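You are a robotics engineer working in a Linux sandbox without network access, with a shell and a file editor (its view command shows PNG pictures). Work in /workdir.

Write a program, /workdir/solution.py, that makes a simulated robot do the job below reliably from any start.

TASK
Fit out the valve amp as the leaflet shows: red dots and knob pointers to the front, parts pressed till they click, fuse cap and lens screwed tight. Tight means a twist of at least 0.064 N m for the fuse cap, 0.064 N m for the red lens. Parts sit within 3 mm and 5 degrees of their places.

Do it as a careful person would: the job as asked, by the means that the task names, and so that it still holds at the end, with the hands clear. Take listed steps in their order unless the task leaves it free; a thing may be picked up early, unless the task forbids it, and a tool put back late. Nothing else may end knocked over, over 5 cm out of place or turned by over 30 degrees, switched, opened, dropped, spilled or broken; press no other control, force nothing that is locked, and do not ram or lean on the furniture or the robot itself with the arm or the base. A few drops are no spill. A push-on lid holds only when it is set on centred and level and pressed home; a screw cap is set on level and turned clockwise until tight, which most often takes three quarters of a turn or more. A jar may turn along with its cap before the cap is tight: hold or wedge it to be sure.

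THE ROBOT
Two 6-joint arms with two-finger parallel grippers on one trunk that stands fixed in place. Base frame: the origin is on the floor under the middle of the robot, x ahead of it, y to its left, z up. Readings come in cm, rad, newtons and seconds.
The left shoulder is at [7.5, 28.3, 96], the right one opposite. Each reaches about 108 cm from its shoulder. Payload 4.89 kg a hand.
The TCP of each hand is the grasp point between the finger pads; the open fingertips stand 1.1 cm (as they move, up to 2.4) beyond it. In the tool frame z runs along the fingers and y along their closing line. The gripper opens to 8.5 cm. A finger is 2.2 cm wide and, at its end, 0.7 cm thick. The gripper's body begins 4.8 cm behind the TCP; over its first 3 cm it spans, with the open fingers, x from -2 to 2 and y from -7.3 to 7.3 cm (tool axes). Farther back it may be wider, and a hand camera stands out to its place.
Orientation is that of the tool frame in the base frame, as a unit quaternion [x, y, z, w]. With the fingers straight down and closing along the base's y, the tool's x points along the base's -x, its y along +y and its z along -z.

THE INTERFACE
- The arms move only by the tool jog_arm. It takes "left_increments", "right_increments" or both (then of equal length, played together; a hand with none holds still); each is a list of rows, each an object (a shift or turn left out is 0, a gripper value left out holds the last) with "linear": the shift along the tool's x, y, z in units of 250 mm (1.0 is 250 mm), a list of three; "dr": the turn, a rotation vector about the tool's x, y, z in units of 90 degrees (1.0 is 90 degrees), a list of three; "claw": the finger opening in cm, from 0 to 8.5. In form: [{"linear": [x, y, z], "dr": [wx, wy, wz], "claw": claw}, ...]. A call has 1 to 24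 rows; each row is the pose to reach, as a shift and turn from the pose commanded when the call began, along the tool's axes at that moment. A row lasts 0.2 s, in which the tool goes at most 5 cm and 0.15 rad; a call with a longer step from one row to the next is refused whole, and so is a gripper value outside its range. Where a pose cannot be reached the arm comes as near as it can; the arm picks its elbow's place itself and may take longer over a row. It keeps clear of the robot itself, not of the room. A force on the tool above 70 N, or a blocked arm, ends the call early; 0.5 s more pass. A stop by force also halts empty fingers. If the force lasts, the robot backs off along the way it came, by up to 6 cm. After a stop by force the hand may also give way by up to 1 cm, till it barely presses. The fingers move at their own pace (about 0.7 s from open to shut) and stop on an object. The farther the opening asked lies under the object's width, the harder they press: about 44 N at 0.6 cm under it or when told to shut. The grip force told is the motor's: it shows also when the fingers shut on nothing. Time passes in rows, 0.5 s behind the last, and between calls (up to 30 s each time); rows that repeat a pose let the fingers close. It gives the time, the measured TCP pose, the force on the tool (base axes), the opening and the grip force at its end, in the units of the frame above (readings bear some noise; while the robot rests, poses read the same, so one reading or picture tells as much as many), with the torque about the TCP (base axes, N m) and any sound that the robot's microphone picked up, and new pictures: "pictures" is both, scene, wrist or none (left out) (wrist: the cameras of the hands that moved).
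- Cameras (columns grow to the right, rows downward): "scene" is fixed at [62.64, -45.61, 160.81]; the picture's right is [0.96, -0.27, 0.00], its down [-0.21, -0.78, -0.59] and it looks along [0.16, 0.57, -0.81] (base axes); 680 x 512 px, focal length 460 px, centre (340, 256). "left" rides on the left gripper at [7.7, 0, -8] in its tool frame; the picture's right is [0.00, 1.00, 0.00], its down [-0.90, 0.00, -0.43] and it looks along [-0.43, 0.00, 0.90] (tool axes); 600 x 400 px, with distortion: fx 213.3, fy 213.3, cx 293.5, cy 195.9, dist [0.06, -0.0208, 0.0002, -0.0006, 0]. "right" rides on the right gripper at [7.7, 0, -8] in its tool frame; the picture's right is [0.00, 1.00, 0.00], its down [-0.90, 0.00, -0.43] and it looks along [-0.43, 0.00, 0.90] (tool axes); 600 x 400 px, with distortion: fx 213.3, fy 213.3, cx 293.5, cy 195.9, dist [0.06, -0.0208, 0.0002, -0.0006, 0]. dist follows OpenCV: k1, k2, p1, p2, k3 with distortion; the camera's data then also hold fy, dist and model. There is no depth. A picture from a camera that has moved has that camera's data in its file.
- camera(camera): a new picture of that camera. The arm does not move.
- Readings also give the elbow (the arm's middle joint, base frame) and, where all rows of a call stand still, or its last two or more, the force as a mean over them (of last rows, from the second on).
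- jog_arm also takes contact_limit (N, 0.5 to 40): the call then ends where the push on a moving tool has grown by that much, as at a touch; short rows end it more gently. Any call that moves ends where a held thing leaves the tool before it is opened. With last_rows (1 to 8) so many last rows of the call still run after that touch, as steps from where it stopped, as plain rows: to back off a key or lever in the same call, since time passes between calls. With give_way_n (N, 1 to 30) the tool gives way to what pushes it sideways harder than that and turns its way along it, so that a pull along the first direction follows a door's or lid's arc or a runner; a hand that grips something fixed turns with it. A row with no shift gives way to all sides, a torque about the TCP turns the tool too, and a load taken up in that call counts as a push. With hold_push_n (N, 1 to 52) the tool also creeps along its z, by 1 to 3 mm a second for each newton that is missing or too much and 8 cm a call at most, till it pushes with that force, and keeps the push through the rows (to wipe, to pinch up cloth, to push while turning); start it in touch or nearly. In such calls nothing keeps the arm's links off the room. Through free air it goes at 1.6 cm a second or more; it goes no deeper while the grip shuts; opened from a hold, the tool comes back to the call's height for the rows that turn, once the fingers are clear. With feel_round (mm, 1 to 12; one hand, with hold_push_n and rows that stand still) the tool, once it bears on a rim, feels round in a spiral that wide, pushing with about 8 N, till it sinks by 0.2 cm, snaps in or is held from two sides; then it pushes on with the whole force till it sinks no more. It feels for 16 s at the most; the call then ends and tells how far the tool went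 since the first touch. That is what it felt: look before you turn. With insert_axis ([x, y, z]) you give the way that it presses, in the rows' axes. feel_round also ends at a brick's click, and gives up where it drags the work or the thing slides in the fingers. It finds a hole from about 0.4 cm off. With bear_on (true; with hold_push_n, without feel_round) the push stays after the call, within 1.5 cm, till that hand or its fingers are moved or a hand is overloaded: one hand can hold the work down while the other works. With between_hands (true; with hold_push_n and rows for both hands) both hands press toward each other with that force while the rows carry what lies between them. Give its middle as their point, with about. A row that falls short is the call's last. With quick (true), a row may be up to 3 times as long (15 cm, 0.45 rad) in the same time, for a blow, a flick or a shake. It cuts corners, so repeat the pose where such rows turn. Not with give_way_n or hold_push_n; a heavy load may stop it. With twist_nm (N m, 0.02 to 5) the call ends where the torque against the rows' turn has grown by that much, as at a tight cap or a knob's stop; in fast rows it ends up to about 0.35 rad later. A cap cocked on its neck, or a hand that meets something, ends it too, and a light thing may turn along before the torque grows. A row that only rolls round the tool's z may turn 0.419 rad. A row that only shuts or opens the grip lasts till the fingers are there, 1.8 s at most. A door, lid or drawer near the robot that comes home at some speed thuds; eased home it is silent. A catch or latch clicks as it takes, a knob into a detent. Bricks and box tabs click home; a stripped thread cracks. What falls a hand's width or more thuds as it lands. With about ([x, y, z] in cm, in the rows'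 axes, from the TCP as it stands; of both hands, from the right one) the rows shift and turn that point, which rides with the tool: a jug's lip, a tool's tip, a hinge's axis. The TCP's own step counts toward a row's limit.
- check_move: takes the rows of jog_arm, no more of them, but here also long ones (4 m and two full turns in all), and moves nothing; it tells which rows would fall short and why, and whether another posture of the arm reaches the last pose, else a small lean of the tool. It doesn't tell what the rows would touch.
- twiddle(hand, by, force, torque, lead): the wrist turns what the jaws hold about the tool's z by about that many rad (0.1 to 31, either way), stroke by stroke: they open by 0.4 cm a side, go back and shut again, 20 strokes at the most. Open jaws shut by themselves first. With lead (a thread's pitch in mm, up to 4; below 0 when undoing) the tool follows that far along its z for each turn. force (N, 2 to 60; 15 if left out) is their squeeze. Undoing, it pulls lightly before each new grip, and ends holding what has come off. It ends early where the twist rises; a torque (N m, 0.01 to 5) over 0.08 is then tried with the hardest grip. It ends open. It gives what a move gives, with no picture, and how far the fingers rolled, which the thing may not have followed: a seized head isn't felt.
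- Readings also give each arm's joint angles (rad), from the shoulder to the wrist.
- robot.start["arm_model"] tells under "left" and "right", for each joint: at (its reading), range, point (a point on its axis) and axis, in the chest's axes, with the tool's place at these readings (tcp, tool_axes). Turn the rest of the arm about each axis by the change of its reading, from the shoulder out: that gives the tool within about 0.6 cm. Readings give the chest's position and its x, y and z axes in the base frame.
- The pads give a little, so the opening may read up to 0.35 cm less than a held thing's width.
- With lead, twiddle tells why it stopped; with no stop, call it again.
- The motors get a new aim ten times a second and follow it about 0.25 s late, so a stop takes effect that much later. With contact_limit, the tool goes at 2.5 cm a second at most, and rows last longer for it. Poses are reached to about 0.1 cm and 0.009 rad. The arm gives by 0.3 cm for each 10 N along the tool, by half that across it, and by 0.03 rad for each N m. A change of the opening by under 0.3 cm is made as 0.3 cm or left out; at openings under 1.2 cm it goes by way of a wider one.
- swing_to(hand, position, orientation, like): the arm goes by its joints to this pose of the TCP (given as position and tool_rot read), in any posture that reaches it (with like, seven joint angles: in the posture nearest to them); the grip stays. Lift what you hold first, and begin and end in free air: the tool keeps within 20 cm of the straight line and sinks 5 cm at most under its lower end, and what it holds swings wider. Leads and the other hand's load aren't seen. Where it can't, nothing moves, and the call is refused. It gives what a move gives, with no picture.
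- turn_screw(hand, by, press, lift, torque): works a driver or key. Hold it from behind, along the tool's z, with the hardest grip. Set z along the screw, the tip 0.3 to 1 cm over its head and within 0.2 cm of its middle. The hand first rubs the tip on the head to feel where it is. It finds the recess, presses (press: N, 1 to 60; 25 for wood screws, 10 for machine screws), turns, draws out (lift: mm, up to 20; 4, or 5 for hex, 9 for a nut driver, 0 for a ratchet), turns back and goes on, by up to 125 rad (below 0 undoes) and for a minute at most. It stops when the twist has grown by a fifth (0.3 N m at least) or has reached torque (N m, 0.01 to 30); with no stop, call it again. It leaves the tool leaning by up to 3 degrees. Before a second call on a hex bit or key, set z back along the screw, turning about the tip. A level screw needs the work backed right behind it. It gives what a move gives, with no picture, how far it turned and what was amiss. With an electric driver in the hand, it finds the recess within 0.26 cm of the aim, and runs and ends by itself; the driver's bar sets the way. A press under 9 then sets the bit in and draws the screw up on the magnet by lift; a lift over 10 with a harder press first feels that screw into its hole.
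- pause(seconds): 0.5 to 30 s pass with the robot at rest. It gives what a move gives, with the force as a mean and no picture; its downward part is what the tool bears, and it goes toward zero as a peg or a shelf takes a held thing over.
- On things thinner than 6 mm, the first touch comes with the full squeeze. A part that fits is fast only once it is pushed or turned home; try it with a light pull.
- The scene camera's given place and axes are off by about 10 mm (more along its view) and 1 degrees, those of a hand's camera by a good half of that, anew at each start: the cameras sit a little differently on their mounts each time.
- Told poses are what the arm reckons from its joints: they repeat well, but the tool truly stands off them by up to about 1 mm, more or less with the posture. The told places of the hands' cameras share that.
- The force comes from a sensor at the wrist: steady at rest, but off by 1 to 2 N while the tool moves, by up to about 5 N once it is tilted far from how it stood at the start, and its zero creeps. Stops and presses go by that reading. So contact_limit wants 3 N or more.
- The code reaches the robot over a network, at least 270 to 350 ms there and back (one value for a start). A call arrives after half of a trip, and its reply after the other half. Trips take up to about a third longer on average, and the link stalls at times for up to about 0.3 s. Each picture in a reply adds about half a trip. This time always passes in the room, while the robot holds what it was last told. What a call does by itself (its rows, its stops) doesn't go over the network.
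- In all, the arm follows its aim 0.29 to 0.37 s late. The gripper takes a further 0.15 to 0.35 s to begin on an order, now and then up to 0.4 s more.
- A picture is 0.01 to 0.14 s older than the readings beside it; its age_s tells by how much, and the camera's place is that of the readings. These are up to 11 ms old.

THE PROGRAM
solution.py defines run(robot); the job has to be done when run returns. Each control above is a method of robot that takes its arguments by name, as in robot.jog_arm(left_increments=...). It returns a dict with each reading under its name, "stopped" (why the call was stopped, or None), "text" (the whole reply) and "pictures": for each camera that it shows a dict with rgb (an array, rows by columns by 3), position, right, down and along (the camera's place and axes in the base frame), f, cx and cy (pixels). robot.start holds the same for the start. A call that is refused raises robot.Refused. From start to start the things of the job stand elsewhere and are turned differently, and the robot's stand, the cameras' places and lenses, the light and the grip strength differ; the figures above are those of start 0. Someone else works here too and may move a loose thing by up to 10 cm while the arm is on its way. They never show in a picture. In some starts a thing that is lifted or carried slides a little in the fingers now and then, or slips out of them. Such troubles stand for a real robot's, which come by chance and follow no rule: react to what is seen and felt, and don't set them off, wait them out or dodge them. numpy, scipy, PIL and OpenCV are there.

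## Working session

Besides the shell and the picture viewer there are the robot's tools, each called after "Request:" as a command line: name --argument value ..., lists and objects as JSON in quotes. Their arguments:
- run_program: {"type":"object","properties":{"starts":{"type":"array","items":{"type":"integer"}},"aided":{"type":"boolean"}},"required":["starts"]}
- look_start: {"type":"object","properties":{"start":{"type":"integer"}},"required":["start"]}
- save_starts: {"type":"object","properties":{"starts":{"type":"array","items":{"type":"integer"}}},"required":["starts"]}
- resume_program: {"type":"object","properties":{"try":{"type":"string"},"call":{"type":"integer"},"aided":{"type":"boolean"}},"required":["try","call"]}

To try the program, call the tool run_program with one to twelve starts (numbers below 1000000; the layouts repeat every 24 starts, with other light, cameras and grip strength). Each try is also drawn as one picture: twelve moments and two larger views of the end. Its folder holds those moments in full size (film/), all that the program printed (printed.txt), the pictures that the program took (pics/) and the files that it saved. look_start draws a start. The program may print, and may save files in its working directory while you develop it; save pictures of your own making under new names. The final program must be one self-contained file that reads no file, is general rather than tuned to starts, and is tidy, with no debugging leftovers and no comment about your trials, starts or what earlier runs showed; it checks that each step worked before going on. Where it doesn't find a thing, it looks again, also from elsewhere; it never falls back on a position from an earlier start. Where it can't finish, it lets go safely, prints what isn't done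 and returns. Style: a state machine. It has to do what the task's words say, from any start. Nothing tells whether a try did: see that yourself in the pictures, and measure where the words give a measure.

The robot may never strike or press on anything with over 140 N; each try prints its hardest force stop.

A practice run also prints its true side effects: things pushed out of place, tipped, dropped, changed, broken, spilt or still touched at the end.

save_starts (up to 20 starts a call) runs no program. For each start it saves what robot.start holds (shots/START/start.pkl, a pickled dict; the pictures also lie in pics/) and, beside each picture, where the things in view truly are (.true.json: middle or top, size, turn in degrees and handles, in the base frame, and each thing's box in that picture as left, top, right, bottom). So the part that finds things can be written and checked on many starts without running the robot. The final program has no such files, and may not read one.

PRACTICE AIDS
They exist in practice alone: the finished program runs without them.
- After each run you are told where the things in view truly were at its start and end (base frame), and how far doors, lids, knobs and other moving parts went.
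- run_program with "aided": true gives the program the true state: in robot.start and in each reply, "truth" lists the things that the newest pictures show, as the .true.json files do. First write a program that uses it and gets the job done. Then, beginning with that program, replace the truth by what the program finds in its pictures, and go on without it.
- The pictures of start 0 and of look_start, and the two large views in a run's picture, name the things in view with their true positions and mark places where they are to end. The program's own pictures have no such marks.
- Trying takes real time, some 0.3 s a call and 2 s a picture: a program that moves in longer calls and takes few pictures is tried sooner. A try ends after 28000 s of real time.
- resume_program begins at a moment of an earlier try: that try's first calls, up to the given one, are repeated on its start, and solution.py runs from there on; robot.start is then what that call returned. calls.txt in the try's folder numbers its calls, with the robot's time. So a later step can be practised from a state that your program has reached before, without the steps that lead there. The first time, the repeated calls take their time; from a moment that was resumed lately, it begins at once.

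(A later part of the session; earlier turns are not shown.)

```bash
cd /workdir && cat src/d_bench.py src/e_motion.py
```

```text
# ---------------------------------------------------------------- what is known of the bench

UPRIGHT, LYING, INVERTED, IN_HOLE = range(4)
CELL, CORNER, CELLS = 0.25, np.array([-26.0, -56.0]), (232, 464)
FAINT, PLAIN = 0.17, 0.34


@dataclass(eq=False)
class Part:
    """A part with its pose. `spot` tells how it rests (see `resting`), `merit` how well it was seen
    there, `lead` how much better than with its ends swapped, `marked` whether the pose's x axis is known
    to point at its dot or pointer, and `misses` how often a hand has failed to take it from there."""
    kind: Kind
    pose: np.ndarray
    spot: np.ndarray = None
    merit: float = 0.0
    lead: float = 1.0
    marked: bool = False
    misses: int = 0

    @property
    def stance(self):
        return self.spot[3]

    @property
    def middle(self):
        return place(self.pose, [self.kind.height / 2 * UP])[0]

    @property
    def solid(self):
        return self.kind.solid.moved(self.pose)

    @property
    def balls(self):
        return place_balls(self.pose, self.kind.balls)

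    def overlaps(self, other):
        depth = -min(clearance(self.balls, [other.solid]), clearance(other.balls, [self.solid]))
        return depth > min(0.5, self.kind.radius)


@lru_cache(None)
def rest_map(radius, rolling):
    """How high a disc (or, if `rolling`, the lowest point of a ball) rests at each cell of the amp's frame."""
    if radius:
        cells = int(radius / CELL)
        away = CELL * np.hypot(*np.ogrid[-cells:cells + 1, -cells:cells + 1])
        bulge = (np.sqrt(np.maximum(radius ** 2 - away ** 2, 0)) - radius) * rolling
        return grey_dilation(rest_map(0, False), footprint=away <= radius, structure=bulge)
    points = vectors(*(CORNER[:, None, None] + CELL * np.indices(CELLS)), 0)
    heights = np.full(CELLS, TABLE, np.float32)
    for solid in AMP_SOLIDS + TRAY_SOLIDS:
        under = solid.distance(points + origin(solid.pose) * UP) <= 0
        heights[under] = np.maximum(heights[under], origin(solid.pose)[2] + solid.half[2])
    return heights


def level_at(points, radius=0, rolling=False):
    cells = np.clip((points[..., :2] - CORNER) / CELL, 0, np.array(CELLS) - 1)
    return sample(rest_map(radius, rolling), cells[..., ::-1])


def resting(kind, spots):
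    """Poses, in the amp's frame, for spots: rows of x, y, heading, stance, extra height and extra pitch."""
    x, y, yaw, stance, rise, pitch = np.asarray(spots, float).T
    centre, arm = vectors(x, y, 0), 0.3 * kind.height
    points = np.array([centre + offset * outward(yaw) for offset in (-arm, 0, arm)])
    rolled, below = level_at(points, kind.radius, True), level_at(centre)
    tail, middle, head = np.where(rolled > below + 2.5, below, rolled)
    slope = np.clip(np.degrees(np.arctan2(head - tail, 2 * arm)), -15, 15) * (middle < (head + tail) / 2 + 0.3)
    foot = level_at(centre + kind.radius * outward(yaw + 90)) if kind is CAGE else level_at(centre, 0.4)
    if kind.holes:
        foot[stance == IN_HOLE] = kind.holes[0][2]
    z = np.where(stance == LYING, np.maximum(middle, (head + tail) / 2) + kind.radius, foot + kind.height / 2)
    tip = np.select([stance == LYING, stance == INVERTED], [90 - slope, 180]) + pitch
    return shift(x, y, z + rise) @ turn("z", yaw) @ turn("y", tip) @ shift(z=-kind.height / 2)


def flipped(spot):
    """The same spot with the part's ends swapped."""
    x, y, yaw, stance, rise, pitch = spot
    if stance == LYING:
        return np.array([x, y, yaw + 180, stance, rise, -pitch])
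    return np.array([x, y, yaw, {UPRIGHT: INVERTED, INVERTED: UPRIGHT, IN_HOLE: IN_HOLE}[stance], rise, pitch])


def oddness(kind, spots):
    """Loose parts are seldom on the amp or close behind it, or far from the holes that they come in."""
    astray = np.min([length(spots[..., :2] - hole[:2]) for hole in kind.holes] or [0], 0)
    return 0.1 * ((np.abs(spots[..., 0] - 0.7) < 11.7) & (np.abs(spots[..., 1]) < 16.5)) + 0.004 * astray


def hole_spots(kind):
    return np.reshape([(x, y, 180, IN_HOLE, 0, 0) for x, y, _ in kind.holes], (-1, 6))


class Bench:
    """The amp, the leaflet and the parts, as far as they are known. Fitted parts are in the amp's frame."""

    def __init__(self):
        self.amp, self.leaflet, self.surveyed = None, None, False
        self.loose, self.fitted = [], []

    def solids(self, but=None):
        solids = [solid.moved(self.amp) for solid in AMP_SOLIDS + TRAY_SOLIDS + [part.solid for part in self.fitted]]
        return solids + [part.solid for part in self.loose if part is not but] + [self.leaflet] * bool(self.leaflet)

    def obstacles(self, but=None):
        guards = [WALL] + [LEAFLET_ZONE] * (not self.leaflet) + [CLUTTER_ZONE] * (not self.surveyed)
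        return self.solids(but) + [solid.moved(self.amp) for solid in guards]

    def evidence(self, views, but=None):
        solids = self.solids(but)
        return [Evidence(view, solids) for view in views]

    def missing(self, kind):
        return len(kind.seats) - sum(part.kind is kind for part in self.loose + self.fitted)

    def parts_at(self, kind, spots, merits=None):
        merits = np.zeros(len(spots)) if merits is None else merits
        return [Part(kind, *values) for values in zip(self.amp @ resting(kind, spots), spots, merits)]

    def seat(self, kind, place_on_amp):
        """The part as it is to sit, with its mark to the front."""
        return Part(kind, self.amp @ shift(*place_on_amp) @ turn("z", 90 if kind is CAGE else 180))

    def rise(self, part, but=None):
        """How far the part has to go straight up to be clear of what is around it."""
        rises = np.arange(12, 1.9, -0.25)
        room = clearance(place_balls(shift(z=rises) @ part.pose, part.kind.balls), self.solids(but))
        return rises[np.minimum.accumulate(room) > 0.9].min(initial=rises[0])

    def stands(self, kind, stance, but=None):
        """Free places on the tray or the amp where a part can be set down, the roomiest first."""
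        others = [part.solid for part in self.loose if part is not but]
        if stance == UPRIGHT and kind.holes:
            holes = self.parts_at(kind, hole_spots(kind))
            return [part for part in holes if clearance(part.balls, others) > 0.4]
        headings = (0, 90) if stance == LYING or kind is CAGE else (180,)
        spots = vectors(*grid(np.arange(-11, 11.1, 0.5), np.arange(-38, 39), headings), stance, 0, 0)
        balls = place_balls(resting(kind, spots), kind.balls)
        flat = level_at(balls, 0.5 if kind is CAGE else 0.9).max(1) < np.minimum(level_at(balls).min(1), 0) + 0.05
        spots, balls = spots[flat], balls[flat]
        balls[..., :3] = place(self.amp, balls[..., :3])
        room = np.minimum(clearance(balls, others, 4), clearance(balls + [0, 0, 4, 0], self.solids(but), 4))
        chosen = []
        for i in np.argsort(0.02 * spots[:, 0] - room):
            alike = spots[chosen][spots[chosen, 2] == spots[i, 2]]
            if room[i] > 1.2 and not (length(alike[:, :2] - spots[i, :2]) < 7).any():
                chosen.append(i)
        spots = spots[chosen[:12]]
        return self.parts_at(kind, np.r_[spots, spots + [0, 0, 180, 0, 0, 0]] if stance == LYING else spots)

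    def find_leaflet(self, views):
        def poses(rows):
            return self.amp @ shift(rows[:, 0], rows[:, 1], TABLE) @ turn("z", 90 + rows[:, 2]) @ turn("x", rows[:, 3])

        evidence = self.evidence(views)
        rows = vectors(*grid(np.arange(13, 32), np.arange(-12, 16), np.arange(-24, 25, 3)), 30)
        rows = rows[np.argsort(-judge(LEAFLET, poses(rows), evidence, 4))[:10]]
        rows, merits = climb(lambda rows: judge(LEAFLET, poses(rows), evidence, 2), rows, [0.5, 0.5, 1.5, 2])
        if merits.max() > PLAIN:
            self.leaflet = box((-21.3, 21.3), (-2, 0.3), (0, 30)).moved(poses(rows)[merits.argmax()])

    def likely_spots(self, kind, evidence, near, reach):
        """A grid of ways that the part may stand or lie, where the pictures show its colour and some edge."""
        step = float(np.clip(0.45 * kind.radius, 0.25, 1))
        x, y = grid(np.arange(-22, 27, step), np.arange(-52, 59, step))
        floor = place(self.amp, vectors(x, y, TABLE + 3))
        wanted = np.ones(len(x), bool)
        if self.leaflet:
            along, ahead, _ = place(inverse(self.leaflet.pose), floor).T
            wanted = (ahead > 2) | (np.abs(along) > 22)
        if near is not None:
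            wanted &= length((floor - near)[:, :2]) < reach
        x, y = x[wanted], y[wanted]
        paints = set(kind.look.table[1]) - set(EDGES)
        ways = [(UPRIGHT, range(0, 180, 10))] if kind is CAGE else [
            (UPRIGHT, [0]), (INVERTED, [0]), (LYING, range(0, 360, 15 if kind.height > 3 else 30))]
        spots = []
        for stance, headings in ways:
            middles = place(self.amp @ resting(kind, vectors(x, y, 0, stance, 0, 0)), [kind.height / 2 * UP])[:, 0]
            votes = np.zeros((3, len(x)))
            for one in evidence:
                pixels = one.view.project(middles)
                colour = np.max([one.view.read(paint, 1.5, pixels) for paint in paints], 0)
                votes += np.array([np.ones(len(x)), colour, sample(one.view.busy, pixels / 2)]) * (
                    one.shows(middles, pixels) / length(middles - one.view.eye) ** 2)
            likely = np.flatnonzero((votes[1] > -0.25 * votes[0]) & (votes[2] > 0.3 * votes[0]))
            index, yaw = grid(likely, headings)
            spots.append(vectors(x[index.astype(int)], y[index.astype(int)], yaw, stance, 0, 0))
        return np.concatenate(spots)

    def refine(self, kind, spots, evidence):
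        """Let the spots move to where the pictures fit best; gives parts, best first."""
        loose = (spots[:, 3] == LYING) | (spots[:, 5] != 0)
        swings = (loose | (kind is CAGE)) * 18 / max(kind.height, 2)
        free = vectors(0.25, 0.25, swings * np.where(spots[:, 3] == LYING, 1, 1 + 6 * loose), 0,
                       0.08 * loose + 0.03, 0.7 * swings * loose)[:, None]
        free *= np.clip(kind.radius, 0.6, 1.3) * np.where(spots[:, 3] == IN_HOLE, 0.4, 1)[:, None, None]

        def merit(rows, blur):
            doubt = 0.03 * (rows[:, 4] / 0.3) ** 2 + 0.02 * (rows[:, 5] / 8) ** 2
            return judge(kind, self.amp @ resting(kind, rows), evidence, blur) - np.minimum(doubt, 0.03 + 0.15 * doubt)

        spots = climb(lambda rows: merit(rows, 1.5), spots, 1.2 * free, 3, 24)[0]
        spots, merits = climb(lambda rows: merit(rows, 0), spots, 0.4 * free, 4, 32)
        return sorted(self.parts_at(kind, spots, merits), key=lambda part: -part.merit)

    def in_holes(self, kind, views):
        """The parts of this kind that stand in their holes."""
        parts = self.refine(kind, hole_spots(kind), self.evidence(views)) if kind.holes else []
        return [part for part in parts if part.merit > 0.8 * FAINT]

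    def search(self, kind, views, near=None, reach=14, but=None):
        """Places where a part of this kind may be, the likeliest first: anywhere, or near a point."""
        evidence = self.evidence(views, but)
        spots = self.likely_spots(kind, evidence, near, reach)
        if not len(spots):
            return []
        for stride, keep in ((5, 3000), (1, 600)):
            merits = in_batches(lambda rows: judge(kind, self.amp @ resting(kind, rows), evidence, 2.5, stride), spots, 20000)
            spots = spots[np.argsort(oddness(kind, spots) - merits)[:keep]]
        chosen = spots[:1]
        for spot in spots:
            alike = chosen[(chosen[:, 3] == spot[3]) & (np.abs(wrap(chosen[:, 2] - spot[2])) < 50)]
            if len(chosen) < min(3 * reach, 36) and not (length(alike[:, :2] - spot[:2]) < kind.radius).any():
                chosen = np.r_[chosen, [spot]]
        parts = [self.doubted(part, evidence) for part in self.refine(kind, chosen, evidence) if part.merit > FAINT]
        parts = [part for part in parts if part.merit > FAINT]
        return sorted(parts, key=lambda part: oddness(kind, part.spot) - part.merit)

    def polish(self, part, views, but=None):
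        """The part as these views show it at about its spot, whichever way round that is."""
        kind, evidence = part.kind, self.evidence(views, but or part)
        along = np.r_[outward(part.spot[2])[:2], 0, 0, 0, 0] * (part.stance == LYING) * min(0.1 * kind.height, 0.7)
        spots = np.array([part.spot + step * along for step in (-2, -1, 0, 0, 1, 2)])
        uneven = np.ptp(level_at(part.spot[:3] + kind.radius * outward(np.arange(0, 360, 30)))) > 0.3
        if part.stance in (UPRIGHT, INVERTED) and uneven and kind is not CAGE:
            spots = np.r_[spots, vectors(*part.spot[:2], np.arange(0, 360, 45), part.stance, 0, 8)]
        ways = [self.refine(kind, spots, evidence)[0]]
        if part.stance == IN_HOLE or kind in (CAGE, FUSE):
            return ways[0]
        ways += self.refine(kind, np.array([flipped(spot) for spot in spots]), evidence)[:1]
        merits = [way.merit + (0.3 * bore_shows(kind, way.pose, evidence) if kind.bore else 0) for way in ways]
        return replace(self.doubted(ways[np.argmax(merits)], evidence), lead=np.ptp(merits))

    def best_fit(self, part, views):
        """The part as these close views show it, even if it rests otherwise than was thought, or a little aside."""
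        fits = [self.polish(part, views)]
        if fits[0].merit < PLAIN and (part.stance != IN_HOLE or fits[0].merit < FAINT):
            others = self.search(part.kind, views, part.middle, 5, part)
            others = [other for other in others if not any(other.overlaps(p) for p in self.loose if p is not part)]
            fits += [self.polish(other, views, part) for other in others[:1] if other.merit > fits[0].merit + 0.03]
        return max(fits, key=lambda fit: fit.merit)

    def doubted(self, part, evidence):
        """A shield gets less merit if the views agree on a flat pattern where it should hide the ground."""
        if part.kind is not SHIELD:
            return part
        steps = np.arange(-1, 1, 1 / 40) * (part.kind.height / 2 + 3)
        ground = vectors(*np.meshgrid(part.spot[0] + steps, part.spot[1] + steps), 0)
        ground = place(self.amp, ground + level_at(ground)[..., None] * UP)
        patterns = []
        for one in sorted(evidence, key=lambda one: length(one.view.eye - part.middle))[:5]:
            tones = sample(one.view.tones, one.view.project(ground))
            rays = unit(ground - one.view.eye).reshape(-1, 3).astype(np.float32)
            hidden = np.isfinite(part.solid.depth(one.view.eye, rays)).reshape(ground.shape[:2])
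            patterns.append((cv2.GaussianBlur(tones, (0, 0), 1) - cv2.GaussianBlur(tones, (0, 0), 4),
                             cv2.dilate(hidden.astype(np.uint8), np.ones((5, 5))) > 0,
                             cv2.erode(one.shows(ground).astype(np.uint8), np.ones((7, 7))) > 0))
        alike = total = 1e-6
        for (first, hidden, seen), (second, also_hidden, also_seen) in combinations(patterns, 2):
            these = (hidden | also_hidden) & seen & also_seen
            alike += (first[these] * second[these]).sum()
            total += np.sqrt((first[these] ** 2).sum() * (second[these] ** 2).sum()) + 0.3
        return replace(part, merit=part.merit - 0.5 * max(alike / (total + 1) - 0.55, 0))

    def vanished(self, views):
        """The loose parts that these views should show well, but don't."""
        gone = []
        for part in self.loose:
            close = [view for view in views if length(view.eye - part.middle) < 30]
            balls = part.balls[:, :3]
            evidence = [one for one in self.evidence(close, part) if one.shows(balls + 0.3 * UP).mean() > 0.6]
            if len(evidence) > 1 and part.kind is not FUSE and judge(part.kind, part.pose[None], evidence, 1.5)[0] < 0.08:
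                gone.append(part)
        return gone


# ---------------------------------------------------------------- moving the arms

class Setback(Exception):
    """A step did not work; the state machine decides how to go on."""


class Rig:
    """The robot with its newest readings, and what each hand holds."""

    def __init__(self, robot, bench):
        self.robot, self.bench, self.readings = robot, bench, dict(robot.start)
        self.cameras = {name: Camera() for name in ("scene", *SIDE)}
        self.held, self.parked, self.clicked = dict.fromkeys(SIDE), set(), False

    def tool(self, hand):
        return pose_of(Rotation.from_quat(self.readings[hand + "_tool_rot"]).as_matrix(),
                       self.readings[hand + "_position"])

    def gap(self, hand):
        return round(float(np.clip(self.readings[hand + "_finger_gap"], 0, WIDE_OPEN)), 1)

    def force(self, hand):
        return np.array(self.readings[hand + "_wrist_force"])

    def call(self, control, **arguments):
        try:
            reply = getattr(self.robot, control)(**arguments)
        except self.robot.Refused as refusal:
            raise Setback(f"{control} was refused: {refusal}")
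        self.readings.update(reply)
        self.clicked |= "snap" in str(reply.get("heard"))
        return reply

    def view(self, name, picture=None):
        picture = picture or self.call("camera", camera=name)["pictures"][name]
        screens = [solid.moved(self.tool(hand)) for hand in SIDE for solid in gripper_solids(self.gap(hand))]
        return View(picture, self.cameras[name], screens, self.tool(name) if name in SIDE else None)

    def jog(self, hand, poses, claw=None, **options):
        """Go through these tool poses, a row each, till a call is stopped."""
        for first in range(0, len(poses), 24):
            steps = inverse(self.tool(hand)) @ poses[first:first + 24]
            turns = Rotation.from_matrix(steps[:, :3, :3]).as_rotvec()
            rows = [{"linear": (origin(step) / 25).tolist(), "dr": (by / (np.pi / 2)).tolist()}
                    for step, by in zip(steps, turns)]
            if claw is not None:
                rows = [dict(row, claw=float(claw)) for row in rows]
            reply = self.call("jog_arm", **{hand + "_increments": rows}, **options)
            if reply["stopped"]:
                break
        return reply

    def grip(self, hand, claw):
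        return self.call("jog_arm", **{hand + "_increments": [{"claw": float(claw)}]})

    def follow(self, hand, path, step, claw=None, **options):
        """Follow a finely drawn path, easing in and out, at `step` cm a row."""
        change = inverse(path[:-1]) @ path[1:]
        turns = Rotation.from_matrix(change[:, :3, :3]).magnitude()
        progress = np.r_[0, np.cumsum(np.maximum(length(origin(change)) / step, turns / 0.125))]
        total = progress[-1]
        rows = int(total + 1.5) + 1
        pace = np.minimum(np.minimum(np.arange(1, rows + 1), np.arange(rows, 0, -1)), 2)
        at = np.interp(np.cumsum(pace) / pace.sum() * total, progress, np.arange(len(path)))
        below = np.minimum(at.astype(int), len(change) - 1)
        poses = path[below] @ part_way(change[below], at - below)
        return self.jog(hand, poses, claw, **options)

    def slide(self, hand, goal, step=1.0, claw=None, **options):
        """Go straight to the goal."""
        start = self.tool(hand)
        return self.follow(hand, start @ part_way(inverse(start) @ goal, np.linspace(0, 1, 9)), step, claw, **options)

    def settle(self, hand, goal):
        for _ in range(2):
            miss = inverse(self.tool(hand)) @ goal
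            if length(origin(miss)) < 0.04 and Rotation.from_matrix(miss[:3, :3]).magnitude() < 0.004:
                return
            self.slide(hand, goal)

    def balls(self, hand, gap=None):
        """Balls that cover the gripper and what it holds, in the tool's frame."""
        balls, held = gripper_balls(self.gap(hand) if gap is None else gap), self.held[hand]
        return np.concatenate([balls, place_balls(held.pose, held.kind.balls)]) if held else balls

    def body(self, hand):
        """Balls that cover a whole arm where it is now."""
        tool = self.tool(hand)
        return np.concatenate([place_balls(tool, self.balls(hand)), arm_at(hand, posture_for(hand, tool)[0])[1]])

    def route(self, hand, goal, claw=None):
        """The shortest of a family of arches to the goal that keeps clear of everything."""
        start, end = posture_for(hand, np.array([self.tool(hand), goal]))[0]
        balls = self.balls(hand) if claw is None else np.concatenate([self.balls(hand), gripper_balls(claw)])
        solids, other = self.bench.obstacles(), self.body(OTHER[hand])
        t = np.linspace(0, 1, 41)[:, None]
        blend = t ** 3 * (10 - 15 * t + 6 * t * t)
        best = (-np.inf, None)
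        arches = sorted(product((0, 3, 6, 10, 15, 21, 28), (0, 6, 14, 24)), key=lambda arch: arch[0] + 1.5 * arch[1])
        for lift, back in [(None, 0), *arches]:
            postures = start + blend * (end - start)
            if lift is not None:
                top = max(start[2], end[2]) + lift
                postures[:, 2] += (1 - t[:, 0] ** 5 - (1 - t[:, 0]) ** 5) * (top - postures[:, 2])
                postures[:, 1] -= back * np.sin(np.pi * t[:, 0]) ** 2
            limit = max(REACH - 1.5, length(start[1:3]), length(end[1:3]))
            postures[:, 1] = np.clip(postures[:, 1], 22, np.sqrt(limit ** 2 - postures[:, 2] ** 2))
            path, arm = arm_at(hand, postures)
            moving = np.concatenate([place_balls(path, balls), arm], 1)
            room = np.minimum(clearance(moving, solids), gap_between(moving, other) - 1)
            gone = np.r_[0, np.cumsum(length(np.diff(origin(path), axis=0)))]
            wanted = np.minimum(np.minimum(room[0] + 0.2 * gone, room[-1] + 0.2 * (gone[-1] - gone)) - 0.15, 2.2)
            best = max(best, ((room - wanted).min(), path), key=lambda option: option[0])
            if best[0] >= 0:
                break
        if best[0] < -0.7:
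            raise Setback(f"no clear way for the {hand} arm")
        return best[1]

    def travel(self, hand, goal, claw=None):
        """Go to the goal through free air, with the other arm out of the way."""
        self.park(OTHER[hand])
        self.parked.discard(hand)
        self.fly(hand, goal, claw)

    def fly(self, hand, goal, claw=None):
        cramped = claw and clearance(place_balls(self.tool(hand), gripper_balls(claw)), self.bench.obstacles()) < 1
        path = self.route(hand, goal, None if cramped else claw)
        reply = self.follow(hand, path, 2.6 if self.held[hand] else 4.0, None if cramped else claw)
        if reply["stopped"] or length(origin(self.tool(hand)) - origin(goal)) > 1.5:
            raise Setback(f"the {hand} arm did not get through: {reply['stopped']}")
        if cramped:
            self.grip(hand, claw)

    def park(self, hand):
        """Draw the arm back, out of the other's way."""
        if hand in self.parked:
            return
        middle = heading(origin(self.bench.amp) - shoulder(hand))
        swing, far, high = grid(np.arange(-10, 61, 10), (42, 50), (104, 112))
        tools = (shift(*shoulder(hand)[:2], high) @ turn("z", middle + SIDE[hand] * swing) @ shift(far)
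                 @ turn("z", 180) @ POINTING_DOWN)
        posture, slack = posture_for(hand, tools)
        moving = np.concatenate([place_balls(tools, self.balls(hand)), arm_at(hand, posture)[1]], 1)
        room = clearance(moving, self.bench.obstacles(), cap=5)
        self.fly(hand, tools[np.argmax(10 * room + np.minimum(slack, 5) - 0.2 * np.abs(swing - 50) - 0.1 * (far + high))])
        self.parked.add(hand)

    def viewpoints(self, hand, target, toward, distance, roll=None):
        """Tool poses, best first, whose camera sees the target from about `toward` and `distance`."""
        count = 2500
        spread = RANDOM.uniform(0, 1, (count, 1)) ** 2
        ways = unit(unit(toward) + 0.7 * spread * RANDOM.normal(size=(count, 3)))
        far = distance * (1 + 1.2 * spread[:, 0] * RANDOM.uniform(0, 1, count))
        sight = turn("y", -RANDOM.uniform(12, 28, count)) @ turn("x", RANDOM.uniform(-10, 10, count))
        tools = aimed(target + ways * far[:, None], -ways, RANDOM.normal(size=(count, 3)))
        tools = tools @ inverse(sight) @ shift(*-CAMERA_IN_TOOL)
        posture, slack = posture_for(hand, tools)
        now = posture_for(hand, self.tool(hand))[0]
        cost = (angle(ways, toward) / 12 + 5 * np.log(far / distance) + angle(axis_of(tools, "z"), -UP) / 50
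                + 0.5 * np.abs(posture - now)[:, 3:].sum(1))
        if roll is not None:
            cost += angle(axis_of(tools, "x")[:, :2], roll[:2]) / 20
        solids, other = self.bench.obstacles(), self.body(OTHER[hand])
        for solid in self.bench.solids():
            cost += 4 * (solid.depth(target, ways.astype(np.float32)) < far)
        reached = np.flatnonzero(slack > 1.5)
        for these in np.array_split(reached[np.argsort(cost[reached])], 5):
            moving = np.concatenate([place_balls(tools[these], self.balls(hand, WIDE_OPEN)),
                                     arm_at(hand, posture[these])[1]], 1)
            high = (moving[..., 2] - moving[..., 3]).min(1) > PLATE_HEIGHT + TABLE + 7
            yield from tools[these[high & (clearance(moving, solids) > 1.5) & (gap_between(moving, other) > 3)]]

    def look(self, hand, target, toward, distance, roll=None):
        """A picture of the target, or None if the hand can't get one."""
        self.park(OTHER[hand])
        for tool in islice(self.viewpoints(hand, target, toward, distance, roll), 4):
            try:
                self.route(hand, tool, WIDE_OPEN)
            except Setback:
                continue
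            self.travel(hand, tool, WIDE_OPEN)
            return self.still_view(hand)

    def still_view(self, hand):
        self.call("jog_arm", **{hand + "_increments": [{}]})
        return self.view(hand)

    def lower(self, hand, depth):
        """Go straight down till something is touched, or by this depth."""
        return self.slide(hand, shift(z=-depth) @ self.tool(hand), 0.5, contact_limit=4.5)

    def feel_round(self, hand):
        """Feel round for the hole under a light push; tells whether the part sank into it."""
        down = -UP @ self.tool(hand)[:3, :3]
        slant = {"insert_axis": down.tolist()} if down[2] < 0.995 else {}
        return self.call("jog_arm", **{hand + "_increments": [{}] * 8}, hold_push_n=8, feel_round=4, **slant)["stopped"]

    def nudge(self, hand, way):
        """Move the arm's aim by this vector, whether or not the tool can follow."""
        way = way @ self.tool(hand)[:3, :3] / 25
        return self.call("jog_arm", **{hand + "_increments": [{"linear": (way * min(i / 3, 1)).tolist()} for i in range(1, 6)]})

    def press(self, hand, force, travel):
        """Press straight down, harder and harder, till there is a click, or this force or travel; then ease off."""
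        start, depth = origin(self.tool(hand)), 0.0
        while not self.clicked and depth < 5 and start[2] - self.tool(hand)[2, 3] < travel:
            missing = force - self.force(hand)[2]
            if missing < 2:
                break
            step = float(np.clip(0.04 * missing, 0.1, 0.35))
            if self.nudge(hand, -step * UP)["stopped"]:
                return
            depth += step
        self.nudge(hand, origin(self.tool(hand)) - (start - depth * UP))

    def twist(self, hand):
        """The torque against a clockwise turn, as a mean of the last reading and a new one."""
        last = self.readings[hand + "_moment"][2]
        return (last + self.call("pause", seconds=0.5)[hand + "_moment"][2]) / 2

    def is_hemmed_in(self, hand):
        """Whether the held part, lifted a little, meets a wall on either side."""
        across, pushes = axis_of(self.tool(hand), "y"), []
        for way in (0.2 * UP, 0.35 * across, -0.7 * across, 0.35 * across - 0.2 * UP):
            self.nudge(hand, way)
            pushes.append(dot(self.force(hand), across))
        return min(pushes[0] - pushes[1], pushes[2] - pushes[0]) > 2


def part_way(step, share):
    """A share of a step: its shift along a straight line, its turn about a fixed axis."""
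    turns = Rotation.from_matrix(step[..., :3, :3]).as_rotvec()
    return pose_of(spin(turns * share[:, None])[:, :3, :3], origin(step) * share[:, None])
```

```bash
cd /workdir && cat src/f_planning.py; cat dev/hooks.py
```

```text
# ---------------------------------------------------------------- planning grasps

BACK_OFF, SET_DOWN_COST = 5.0, 3.0


@dataclass
class Plan:
    """One move of a part: `grasp` is the tool's pose in the part's frame, `target` where the part goes,
    and `width` what the fingers are to close on."""
    cost: float
    hand: str = None
    grasp: np.ndarray = None
    target: Part = None
    width: float = None


@lru_cache(None)
def turns_of(kind):
    """The angles about its axis at which a part can be gripped: the cage and a knob only by their flats."""
    return np.arange(0, 360, 180) if kind is CAGE else np.arange(15, 360, 30) if kind is KNOB else np.arange(0, 360, 15)


@lru_cache(None)
def grips_of(kind):
    """The ways to pinch a part across its axis: tool poses by grip and turn, and each grip's tilt and cost."""
    tilts = [0, 180] + [sign * tilt for sign in (-1, 1) for tilt in (15, 30, 38, 45, 53, 60, 75, 90, 105, 120, 135)]
    heights = np.linspace(kind.body[0] + 0.25, kind.body[1] - 0.25, int(np.clip(np.ptp(kind.body) / 0.6, 3, 7)))
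    offsets = np.linspace(-6, 6, 7) if kind is CAGE else [0]
    tilt, height, bite, offset = grid(tilts, heights, (0.25, 0.6, 1.0, 1.4), offsets)
    tip = fingertip(kind.width)
    grips = shift(offset, 0, height) @ turn("y", tilt) @ POINTING_DOWN @ shift(z=bite - tip)
    axis = vectors(offset[:, None], 0, np.linspace(*kind.body, 60))
    x, _, z = np.moveaxis((axis - origin(grips)[:, None]) @ grips[:, :3, :3], -1, 0)
    touching = (np.abs(x) < 1.05) & (z < tip - 0.1) & (z > tip - 3.6)
    contact = touching.mean(1) * np.ptp(kind.body)
    room = clearance(place_balls(grips, gripper_balls(kind.width + 0.8)), [kind.solid])
    good = (contact > min(1.0, 0.5 * np.ptp(kind.body))) & (room > 0.3)
    cost = np.maximum(2.4 - contact, 0) + 0.12 * np.abs(offset) + 0.15 / bite
    return turn("z", turns_of(kind)) @ grips[good, None], tilt[good], cost[good]


class Planner:
    """Chooses hands, grasps and, where a part can't go to its seat in one move, places to set it down."""

    def __init__(self, bench):
        self.bench, self.hands, self.boldness = bench, list(SIDE), 0.0

    def strain(self, hand, gap, tools, rise, solids, least=0.08):
        """How awkward it is to come to, and go from, each of these tool poses; infinite where it can't be done."""
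        if len(tools) > 1 and tools.size > 16 * 1500:
            size = max(len(tools) * 16 * 1200 // tools.size, 1)
            return in_batches(lambda some: self.strain(hand, gap, some, rise, solids, least), tools, size)
        cost = np.full(tools.shape[:-2], np.inf)
        lean = angle(axis_of(tools, "z"), -UP)
        these = np.flatnonzero(lean < 63)
        tools = tools.reshape(-1, 4, 4)[these]
        postures, slack = posture_for(hand, np.array([tools, tools @ shift(z=-BACK_OFF), shift(z=rise) @ tools]))
        slack, balls = slack.min(0), gripper_balls(gap)
        good = np.flatnonzero(slack > 0.7)
        close = clearance(place_balls(tools[good], balls), solids, 1) - least
        good, close = good[close > 0], close[close > 0]
        ways = [shift(z=up) @ tools[good] for up in np.arange(0.8, rise, 1.6)]
        ways += [tools[good] @ shift(z=-back) for back in (1.5, 3.2, BACK_OFF)]
        room = clearance(place_balls(np.array(ways), balls), solids, 1).min(0)
        room = np.minimum(room, clearance(arm_at(hand, postures[0, good])[1], solids, 2) - 1) - least
        cost.flat[these[good]] = np.where(room > 0, (lean.flat[these[good]] / 30) ** 2 + 1.5 / slack[good]
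                                          + 0.15 / (close + 0.08) + 0.3 / (np.abs(room) + 0.08), np.inf)
        return cost

    def strains(self, part, but, wanted=None):
        """The strain by hand, grip and turn for a part that rests, or is to rest, like this."""
        grasps, _, base = grips_of(part.kind)
        solids, rise = self.bench.obstacles(but), self.bench.rise(part, but)
        costs = np.full((len(self.hands),) + grasps.shape[:2], np.inf)
        for i, hand in enumerate(self.hands):
            these = np.s_[:] if wanted is None else wanted[i]
            costs[i, these] = self.strain(hand, part.kind.width + 0.6, part.pose @ grasps[these], rise, solids)
        return costs + base[:, None] / 2 + self.boldness * RANDOM.uniform(size=costs.shape)

    def at_seat(self, seat, but):
        """Strains at the seat, for grips that can press or screw and that show the hand's camera the mark."""
        kind, tilt = seat.kind, grips_of(seat.kind)[1]
        steep = np.abs(tilt) <= (0 if kind in SCREWED else 45)
        costs = self.strains(seat, but, [steep] * len(self.hands)) + (tilt[:, None] / 30) ** 2
        if kind.mark:
            away = np.abs(wrap(turns_of(kind)))
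            costs += np.where(away <= (15 if kind is KNOB else 30), (away / 20) ** 2, np.inf) + 1.0 * (tilt[:, None] < 0)
        return costs

    def move(self, part, source, target, there, same_turn=False):
        """The cheapest move to the target; the part is turned about its axis as suits the arm, unless `same_turn`."""
        kind = part.kind
        costs = source + (there if same_turn else there.min(2, keepdims=True))
        hand, grip, start = np.unravel_index(costs.argmin(), costs.shape)
        turned = turns_of(kind)[start if same_turn else there[hand, grip].argmin()] - turns_of(kind)[start]
        target = replace(target, pose=target.pose @ turn("z", turned))
        return Plan(costs.min(), self.hands[hand], grips_of(kind)[0][grip, start], target, kind.width)

    def plan(self, part, seat):
        """The first move of the cheapest way to bring the part to its seat."""
        kind = part.kind
        source, onward = self.strains(part, part), self.at_seat(seat, part)
        best = self.move(part, source, seat, onward, True) if part.marked else (
            Plan(np.inf) if kind.mark else self.move(part, source, seat, onward))
        onward, facing = onward.min(2), kind.mark and part.stance in (UPRIGHT, IN_HOLE)
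        for moves, stance in enumerate((UPRIGHT,) if kind is CAGE else (UPRIGHT, LYING, LYING), 1):
            if best.cost < (moves + 1) * SET_DOWN_COST or np.isinf(source.min()):
                break
            wanted = np.isfinite(source.min(2)) | np.isfinite(onward) | (stance == UPRIGHT)
            nearer = onward
            for stand in self.bench.stands(kind, stance, part):
                there = self.strains(stand, part, wanted)
                there += (there.min(2) + onward).min() + SET_DOWN_COST + stand_cost(stand)
                nearer = np.minimum(nearer, there.min(2))
                option = self.move(part, source, stand, there, facing and stance == UPRIGHT)
                turned = facing and angle(axis_of(stand.pose, "x"), axis_of(part.pose, "x")) > 40
                if option.cost < best.cost and (turned or stand.stance != part.stance or length(stand.middle - part.middle) > 1):
                    best = option
            onward = nearer
        return best

    def rescue(self, part):
        """A move that frees a part from a tight place, by a grip with little room or from end to end."""
        kind, solids, rise = part.kind, self.bench.obstacles(part), self.bench.rise(part, part)

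        def across(rows):
            return (turn("z", 180 * rows[:, 0]) @ shift(z=np.mean(kind.body) + rows[:, 1] * np.ptp(kind.body) / 2)
                    @ turn("y", 150 * rows[:, 2]) @ POINTING_DOWN @ shift(z=0.65 + 0.35 * rows[:, 3] - fingertip(kind.width)))

        def endwise(rows):
            return (shift(z=kind.height / 2) @ turn("z", 180 * rows[:, 0]) @ turn("x", 90)
                    @ turn("z", 180 * (rows[:, 2] > 0)) @ turn("y", 90)
                    @ shift(0.25 * kind.radius * rows[:, 1], 0, 0.5 + 0.4 * rows[:, 3] - fingertip(kind.height)))

        best, flat_ended = Plan(np.inf), kind.body == (0, kind.height)
        for hand, (grasps, width) in product(self.hands, [(across, kind.width)] + [(endwise, kind.height)] * flat_ended):
            def merit(rows):
                rows = np.clip(rows, -1, 1)
                return 0.5 * rows[:, 3] - self.strain(hand, width + 0.5, part.pose @ grasps(rows), rise, solids, -0.15)

            rows = RANDOM.uniform(-1, 1, (60000, 4))
            rows, merits = climb(merit, rows[np.argsort(-merit(rows))[:6]], 0.05)
            if -merits.max() < best.cost:
                grasp = grasps(np.clip(rows, -1, 1))[merits.argmax()]
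                plan = self.put_aside(hand, Part(kind, inverse(grasp)), width, part)
                best = min(best, replace(plan, cost=plan.cost / 2 - merits.max()), key=lambda plan: plan.cost)
        return best

    def put_aside(self, hand, held, width, but=None):
        """The easiest place to set down a part as the hand holds it."""
        kind, grasp, best = held.kind, inverse(held.pose), Plan(np.inf)
        for stance in (UPRIGHT,) if kind is CAGE else (UPRIGHT, LYING):
            for stand in self.bench.stands(kind, stance, but):
                if but and length(stand.middle - but.middle) < 2:
                    continue
                poses = stand.pose @ turn("z", np.arange(0, 360, 180 if kind is CAGE else 10))
                costs = self.strain(hand, width + 0.6, poses @ grasp, self.bench.rise(stand, but), self.bench.obstacles(but))
                costs += stance * SET_DOWN_COST + stand_cost(stand) + self.boldness * RANDOM.uniform()
                if costs.min() < best.cost:
                    best = Plan(costs.min(), hand, grasp, replace(stand, pose=poses[costs.argmin()]), width)
        return best

    def free_rolls(self, hand, tool, gap):
        """How far, back and forth, the tool can roll where it is."""
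        rolls = np.arange(-102, 103, 3)
        tools = tool @ turn("z", rolls)
        room = clearance(place_balls(shift(z=0.2) @ tools, gripper_balls(gap)), self.bench.obstacles())
        blocked = rolls[(posture_for(hand, tools)[1] < 0.7) | (room < 0.35)]
        first, last = blocked[blocked < 0].max(initial=-99) + 3, blocked[blocked > 0].min(initial=99) - 3
        spare = max(last - first - 100, 0) / (last - first + 1e-9)
        return first * (1 - spare), last * (1 - spare)

    def opening(self, width, tool, but=None):
        """How far to open the fingers around a part: they stay as far from other things as from it."""
        for margin in (0.9, 0.7, 0.55, 0.42):
            balls = place_balls(shift(z=margin) @ tool, gripper_balls(width + 2 * margin))
            if clearance(balls, self.bench.obstacles(but)) > 0.7 * margin:
                return width + 2 * margin
        return width + 0.55


def stand_cost(stand):
    """A part that is set down up on the amp could fall off it."""
    return 0.3 * max(stand.pose[2, 3] - PLATE_HEIGHT + 3, 0) * (stand.kind is not CAGE)


# ======== dev hooks
import resource,pickle,time,traceback,builtins
LOG=open('log.txt','w'); CUR={}; SHOTS=[]; np.set_printoptions(precision=2,suppress=True,linewidth=200)
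def log(*a): builtins.print('%4.0f'%CUR['f'].rig.readings['time'] if CUR else '',*a,file=LOG,flush=True)
def print(*a):
    log('##',*a)
    CUR['np']=CUR.get('np',0)+('fitted' not in str(a))
    if 'fitted' not in str(a) and CUR['np']<7: builtins.print('%.0f'%CUR['f'].rig.readings['time'],str(a[0])[:90])
NAMES={'power valve':'black power valve','rectifier':'brown rectifier valve','capacitor':'can capacitor','small valve':'small valve','shield':'valve shield','knob':'cream knob','fuse':'mains fuse','fuse cap':'fuse cap','lens':'red lens','cage':'valve guard'}
def terr(p):
    T=[t for t in CUR.get('truth') or [] if t['name']==NAMES[p.kind.name]]
    if not T: return ''
    t=min(T,key=lambda t:length(p.middle-t['centre'])); s='ERR%s tilt%s'%(p.middle-t['centre'],t['tilt'])
    return s+(' yaw%.1f'%wrap(heading(axis_of(p.pose,'x'))-t['yaw']+90) if p.kind.mark and t['tilt']<20 else '')
def desc(p): return '%s %s m%.2f %s'%(p.kind.name,p.spot.round(1) if p.spot is not None else 'seat',p.merit,terr(p))
def patch(cls,name,after):
    f=getattr(cls,name)
    def g(self,*a,**k):
        r=f(self,*a,**k); after(self,r,*a,**k); return r
    g.__name__=name; setattr(cls,name,g)
def _call(rig,r,control,**k):
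    if r.get('truth'): CUR['truth']=r['truth']
    h=k.get('camera') or ('left' if 'left_increments' in k else 'right')
    if control=='camera':
        pic=dict(r['pictures'][h]); pic['rgb']=cv2.imencode('.jpg',pic['rgb'],[1,93])[1]; f=CUR['f']
        SHOTS.append(dict(name=h,picture=pic,truth=r.get('truth'),tools={x:rig.tool(x) for x in SIDE},gaps={x:rig.gap(x) for x in SIDE},time=rig.readings['time'],state=CUR.get('state'),amp=f.bench.amp,
            held=rig.held.get(h) and (rig.held[h].kind.name,rig.held[h].pose),part=f.part and (f.part.kind.name,f.part.pose,f.part.spot),
            loose=[(p.kind.name,p.pose,p.spot) for p in f.bench.loose],fitted=[(p.kind.name,p.pose) for p in f.bench.fitted]))
    elif r['stopped'] or r.get('heard') not in (None,'snap') or 'hold_push_n' in k:
        f=CUR['f']; o={x:y for x,y in k.items() if 'incr' not in x and x!='insert_axis'}
        log('   call',*o.values(),'F',rig.force(h),'M%.3f'%r[h+'_moment'][2],'gap',r[h+'_finger_gap'],'over%.2f'%f.height_over_target() if rig.held[h] else '',r.get('heard') or '',str(r['stopped']).split(': ')[-1][:28],*[l[-22:] for l in r['text'].split('\n') if 'first touch' in l])
patch(Rig,'call',_call)
patch(Fitter,'examine',lambda f,r,h,p:log('  exam',h[0],len(r),desc(p)))
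patch(Fitter,'read_mark',lambda f,r,h,p,v:log('  mark',len(v),terr(p)))
_fm=find_mark
def find_mark(*a):
    r=_fm(*a); CUR['mark']=r; return r
patch(Fitter,'follow_mark',lambda f,r,v:log('  held mark',np.array(CUR.get('mark',0)),terr(f.held)))
patch(Fitter,'follow_slip',lambda f,r,v:(f.plan.target.spot is None and f.held.kind.mark) or log('  held',terr(f.held)))
patch(Fitter,'felt_at',lambda f,r,h:log('  FELT',h,terr(f.held)))
patch(Rig,'twist',lambda g,r,h:CUR.setdefault('tw',[]).append('%.3f'%r))
patch(Fitter,'tighten',lambda f,r:log('  tighten',*CUR.pop('tw'),r.__name__,'turned%.0f'%f.strokes.turned,terr(f.held)))
patch(Fitter,'start_thread',lambda f,r:log('  rolls',f.strokes.first,f.strokes.last))
patch(Strokes,'follow',lambda s,r,a,T,F:log('   stroke %.0f'%s.turned,F,(origin(T)-origin(s.centre)).round(2)))
patch(Fitter,'take_stock',lambda f,r:log('  stock',*['%s%.0f'%(p.kind.name[:3],100*p.merit) for p in f.bench.loose],*[desc(p) for p in f.bench.loose if p.stance not in (IN_HOLE,UPRIGHT)][:0]))
patch(Fitter,'survey',lambda f,r:log('  amp',origin(f.bench.amp),heading(axis_of(f.bench.amp,'x')).round(2),f.planner.hands,bool(f.bench.leaflet)))
def _plan(f,r):
    if r==f.pick: P=f.plan; log('  plan %.1f'%P.cost,P.hand,'tilt%.0f lean%.0f'%(angle(axis_of(P.grasp,'z'),-UP),angle(axis_of(f.part.pose@P.grasp,'z'),-UP)),'tip%.1f'%place(P.grasp,[(0,0,fingertip(P.width))])[0,2],'w',P.width,'->',P.target.spot)
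patch(Fitter,'inspect',_plan)
patch(Rig,'nudge',lambda g,r,h,w:CUR.setdefault('n',[]).append('%.0f@%.2f'%(g.force(h)[2] if abs(w[2])>.09 else length(g.force(h)[:2]),CUR['f'].height_over_target() if g.held[h] else g.tool(h)[2,3])))
patch(Rig,'press',lambda g,r,h,*a:log('   press',*CUR.pop('n',[]),'click' if g.clicked else ''))
patch(Rig,'is_hemmed_in',lambda g,r,h,*a:log('   hemmed',*CUR.pop('n',[]),r))
for n in 'find_amp survey look_around take_stock choose inspect pick lift carry line_up enter square_up set_down press_home press_on_top screw release recover'.split():
    def mk(n,f):
        def g(self): CUR['state']=n; return f(self)
        g.__name__=n; return g
    setattr(Fitter,n,mk(n,getattr(Fitter,n)))
def run(robot):
    f=CUR['f']=Fitter(robot); globals().get('setup',lambda f:0)(f)
    try: f.run()
    except Exception: builtins.print(traceback.format_exc()[-700:]); log(traceback.format_exc())
    builtins.print('END notes',CUR.get('np',0),'fitted',len(f.bench.fitted),'t',f.rig.readings['time'],'cpu%.0f'%time.process_time(),'MB',resource.getrusage(0).ru_maxrss//1024)
    pickle.dump(dict(data=SHOTS,amp=f.bench.amp,errors={h:c.error for h,c in f.rig.cameras.items()},greys={h:c.grey for h,c in f.rig.cameras.items()},leaflet=f.bench.leaflet and (f.bench.leaflet.pose,f.bench.leaflet.half)),open('shots.pkl','wb'))
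```

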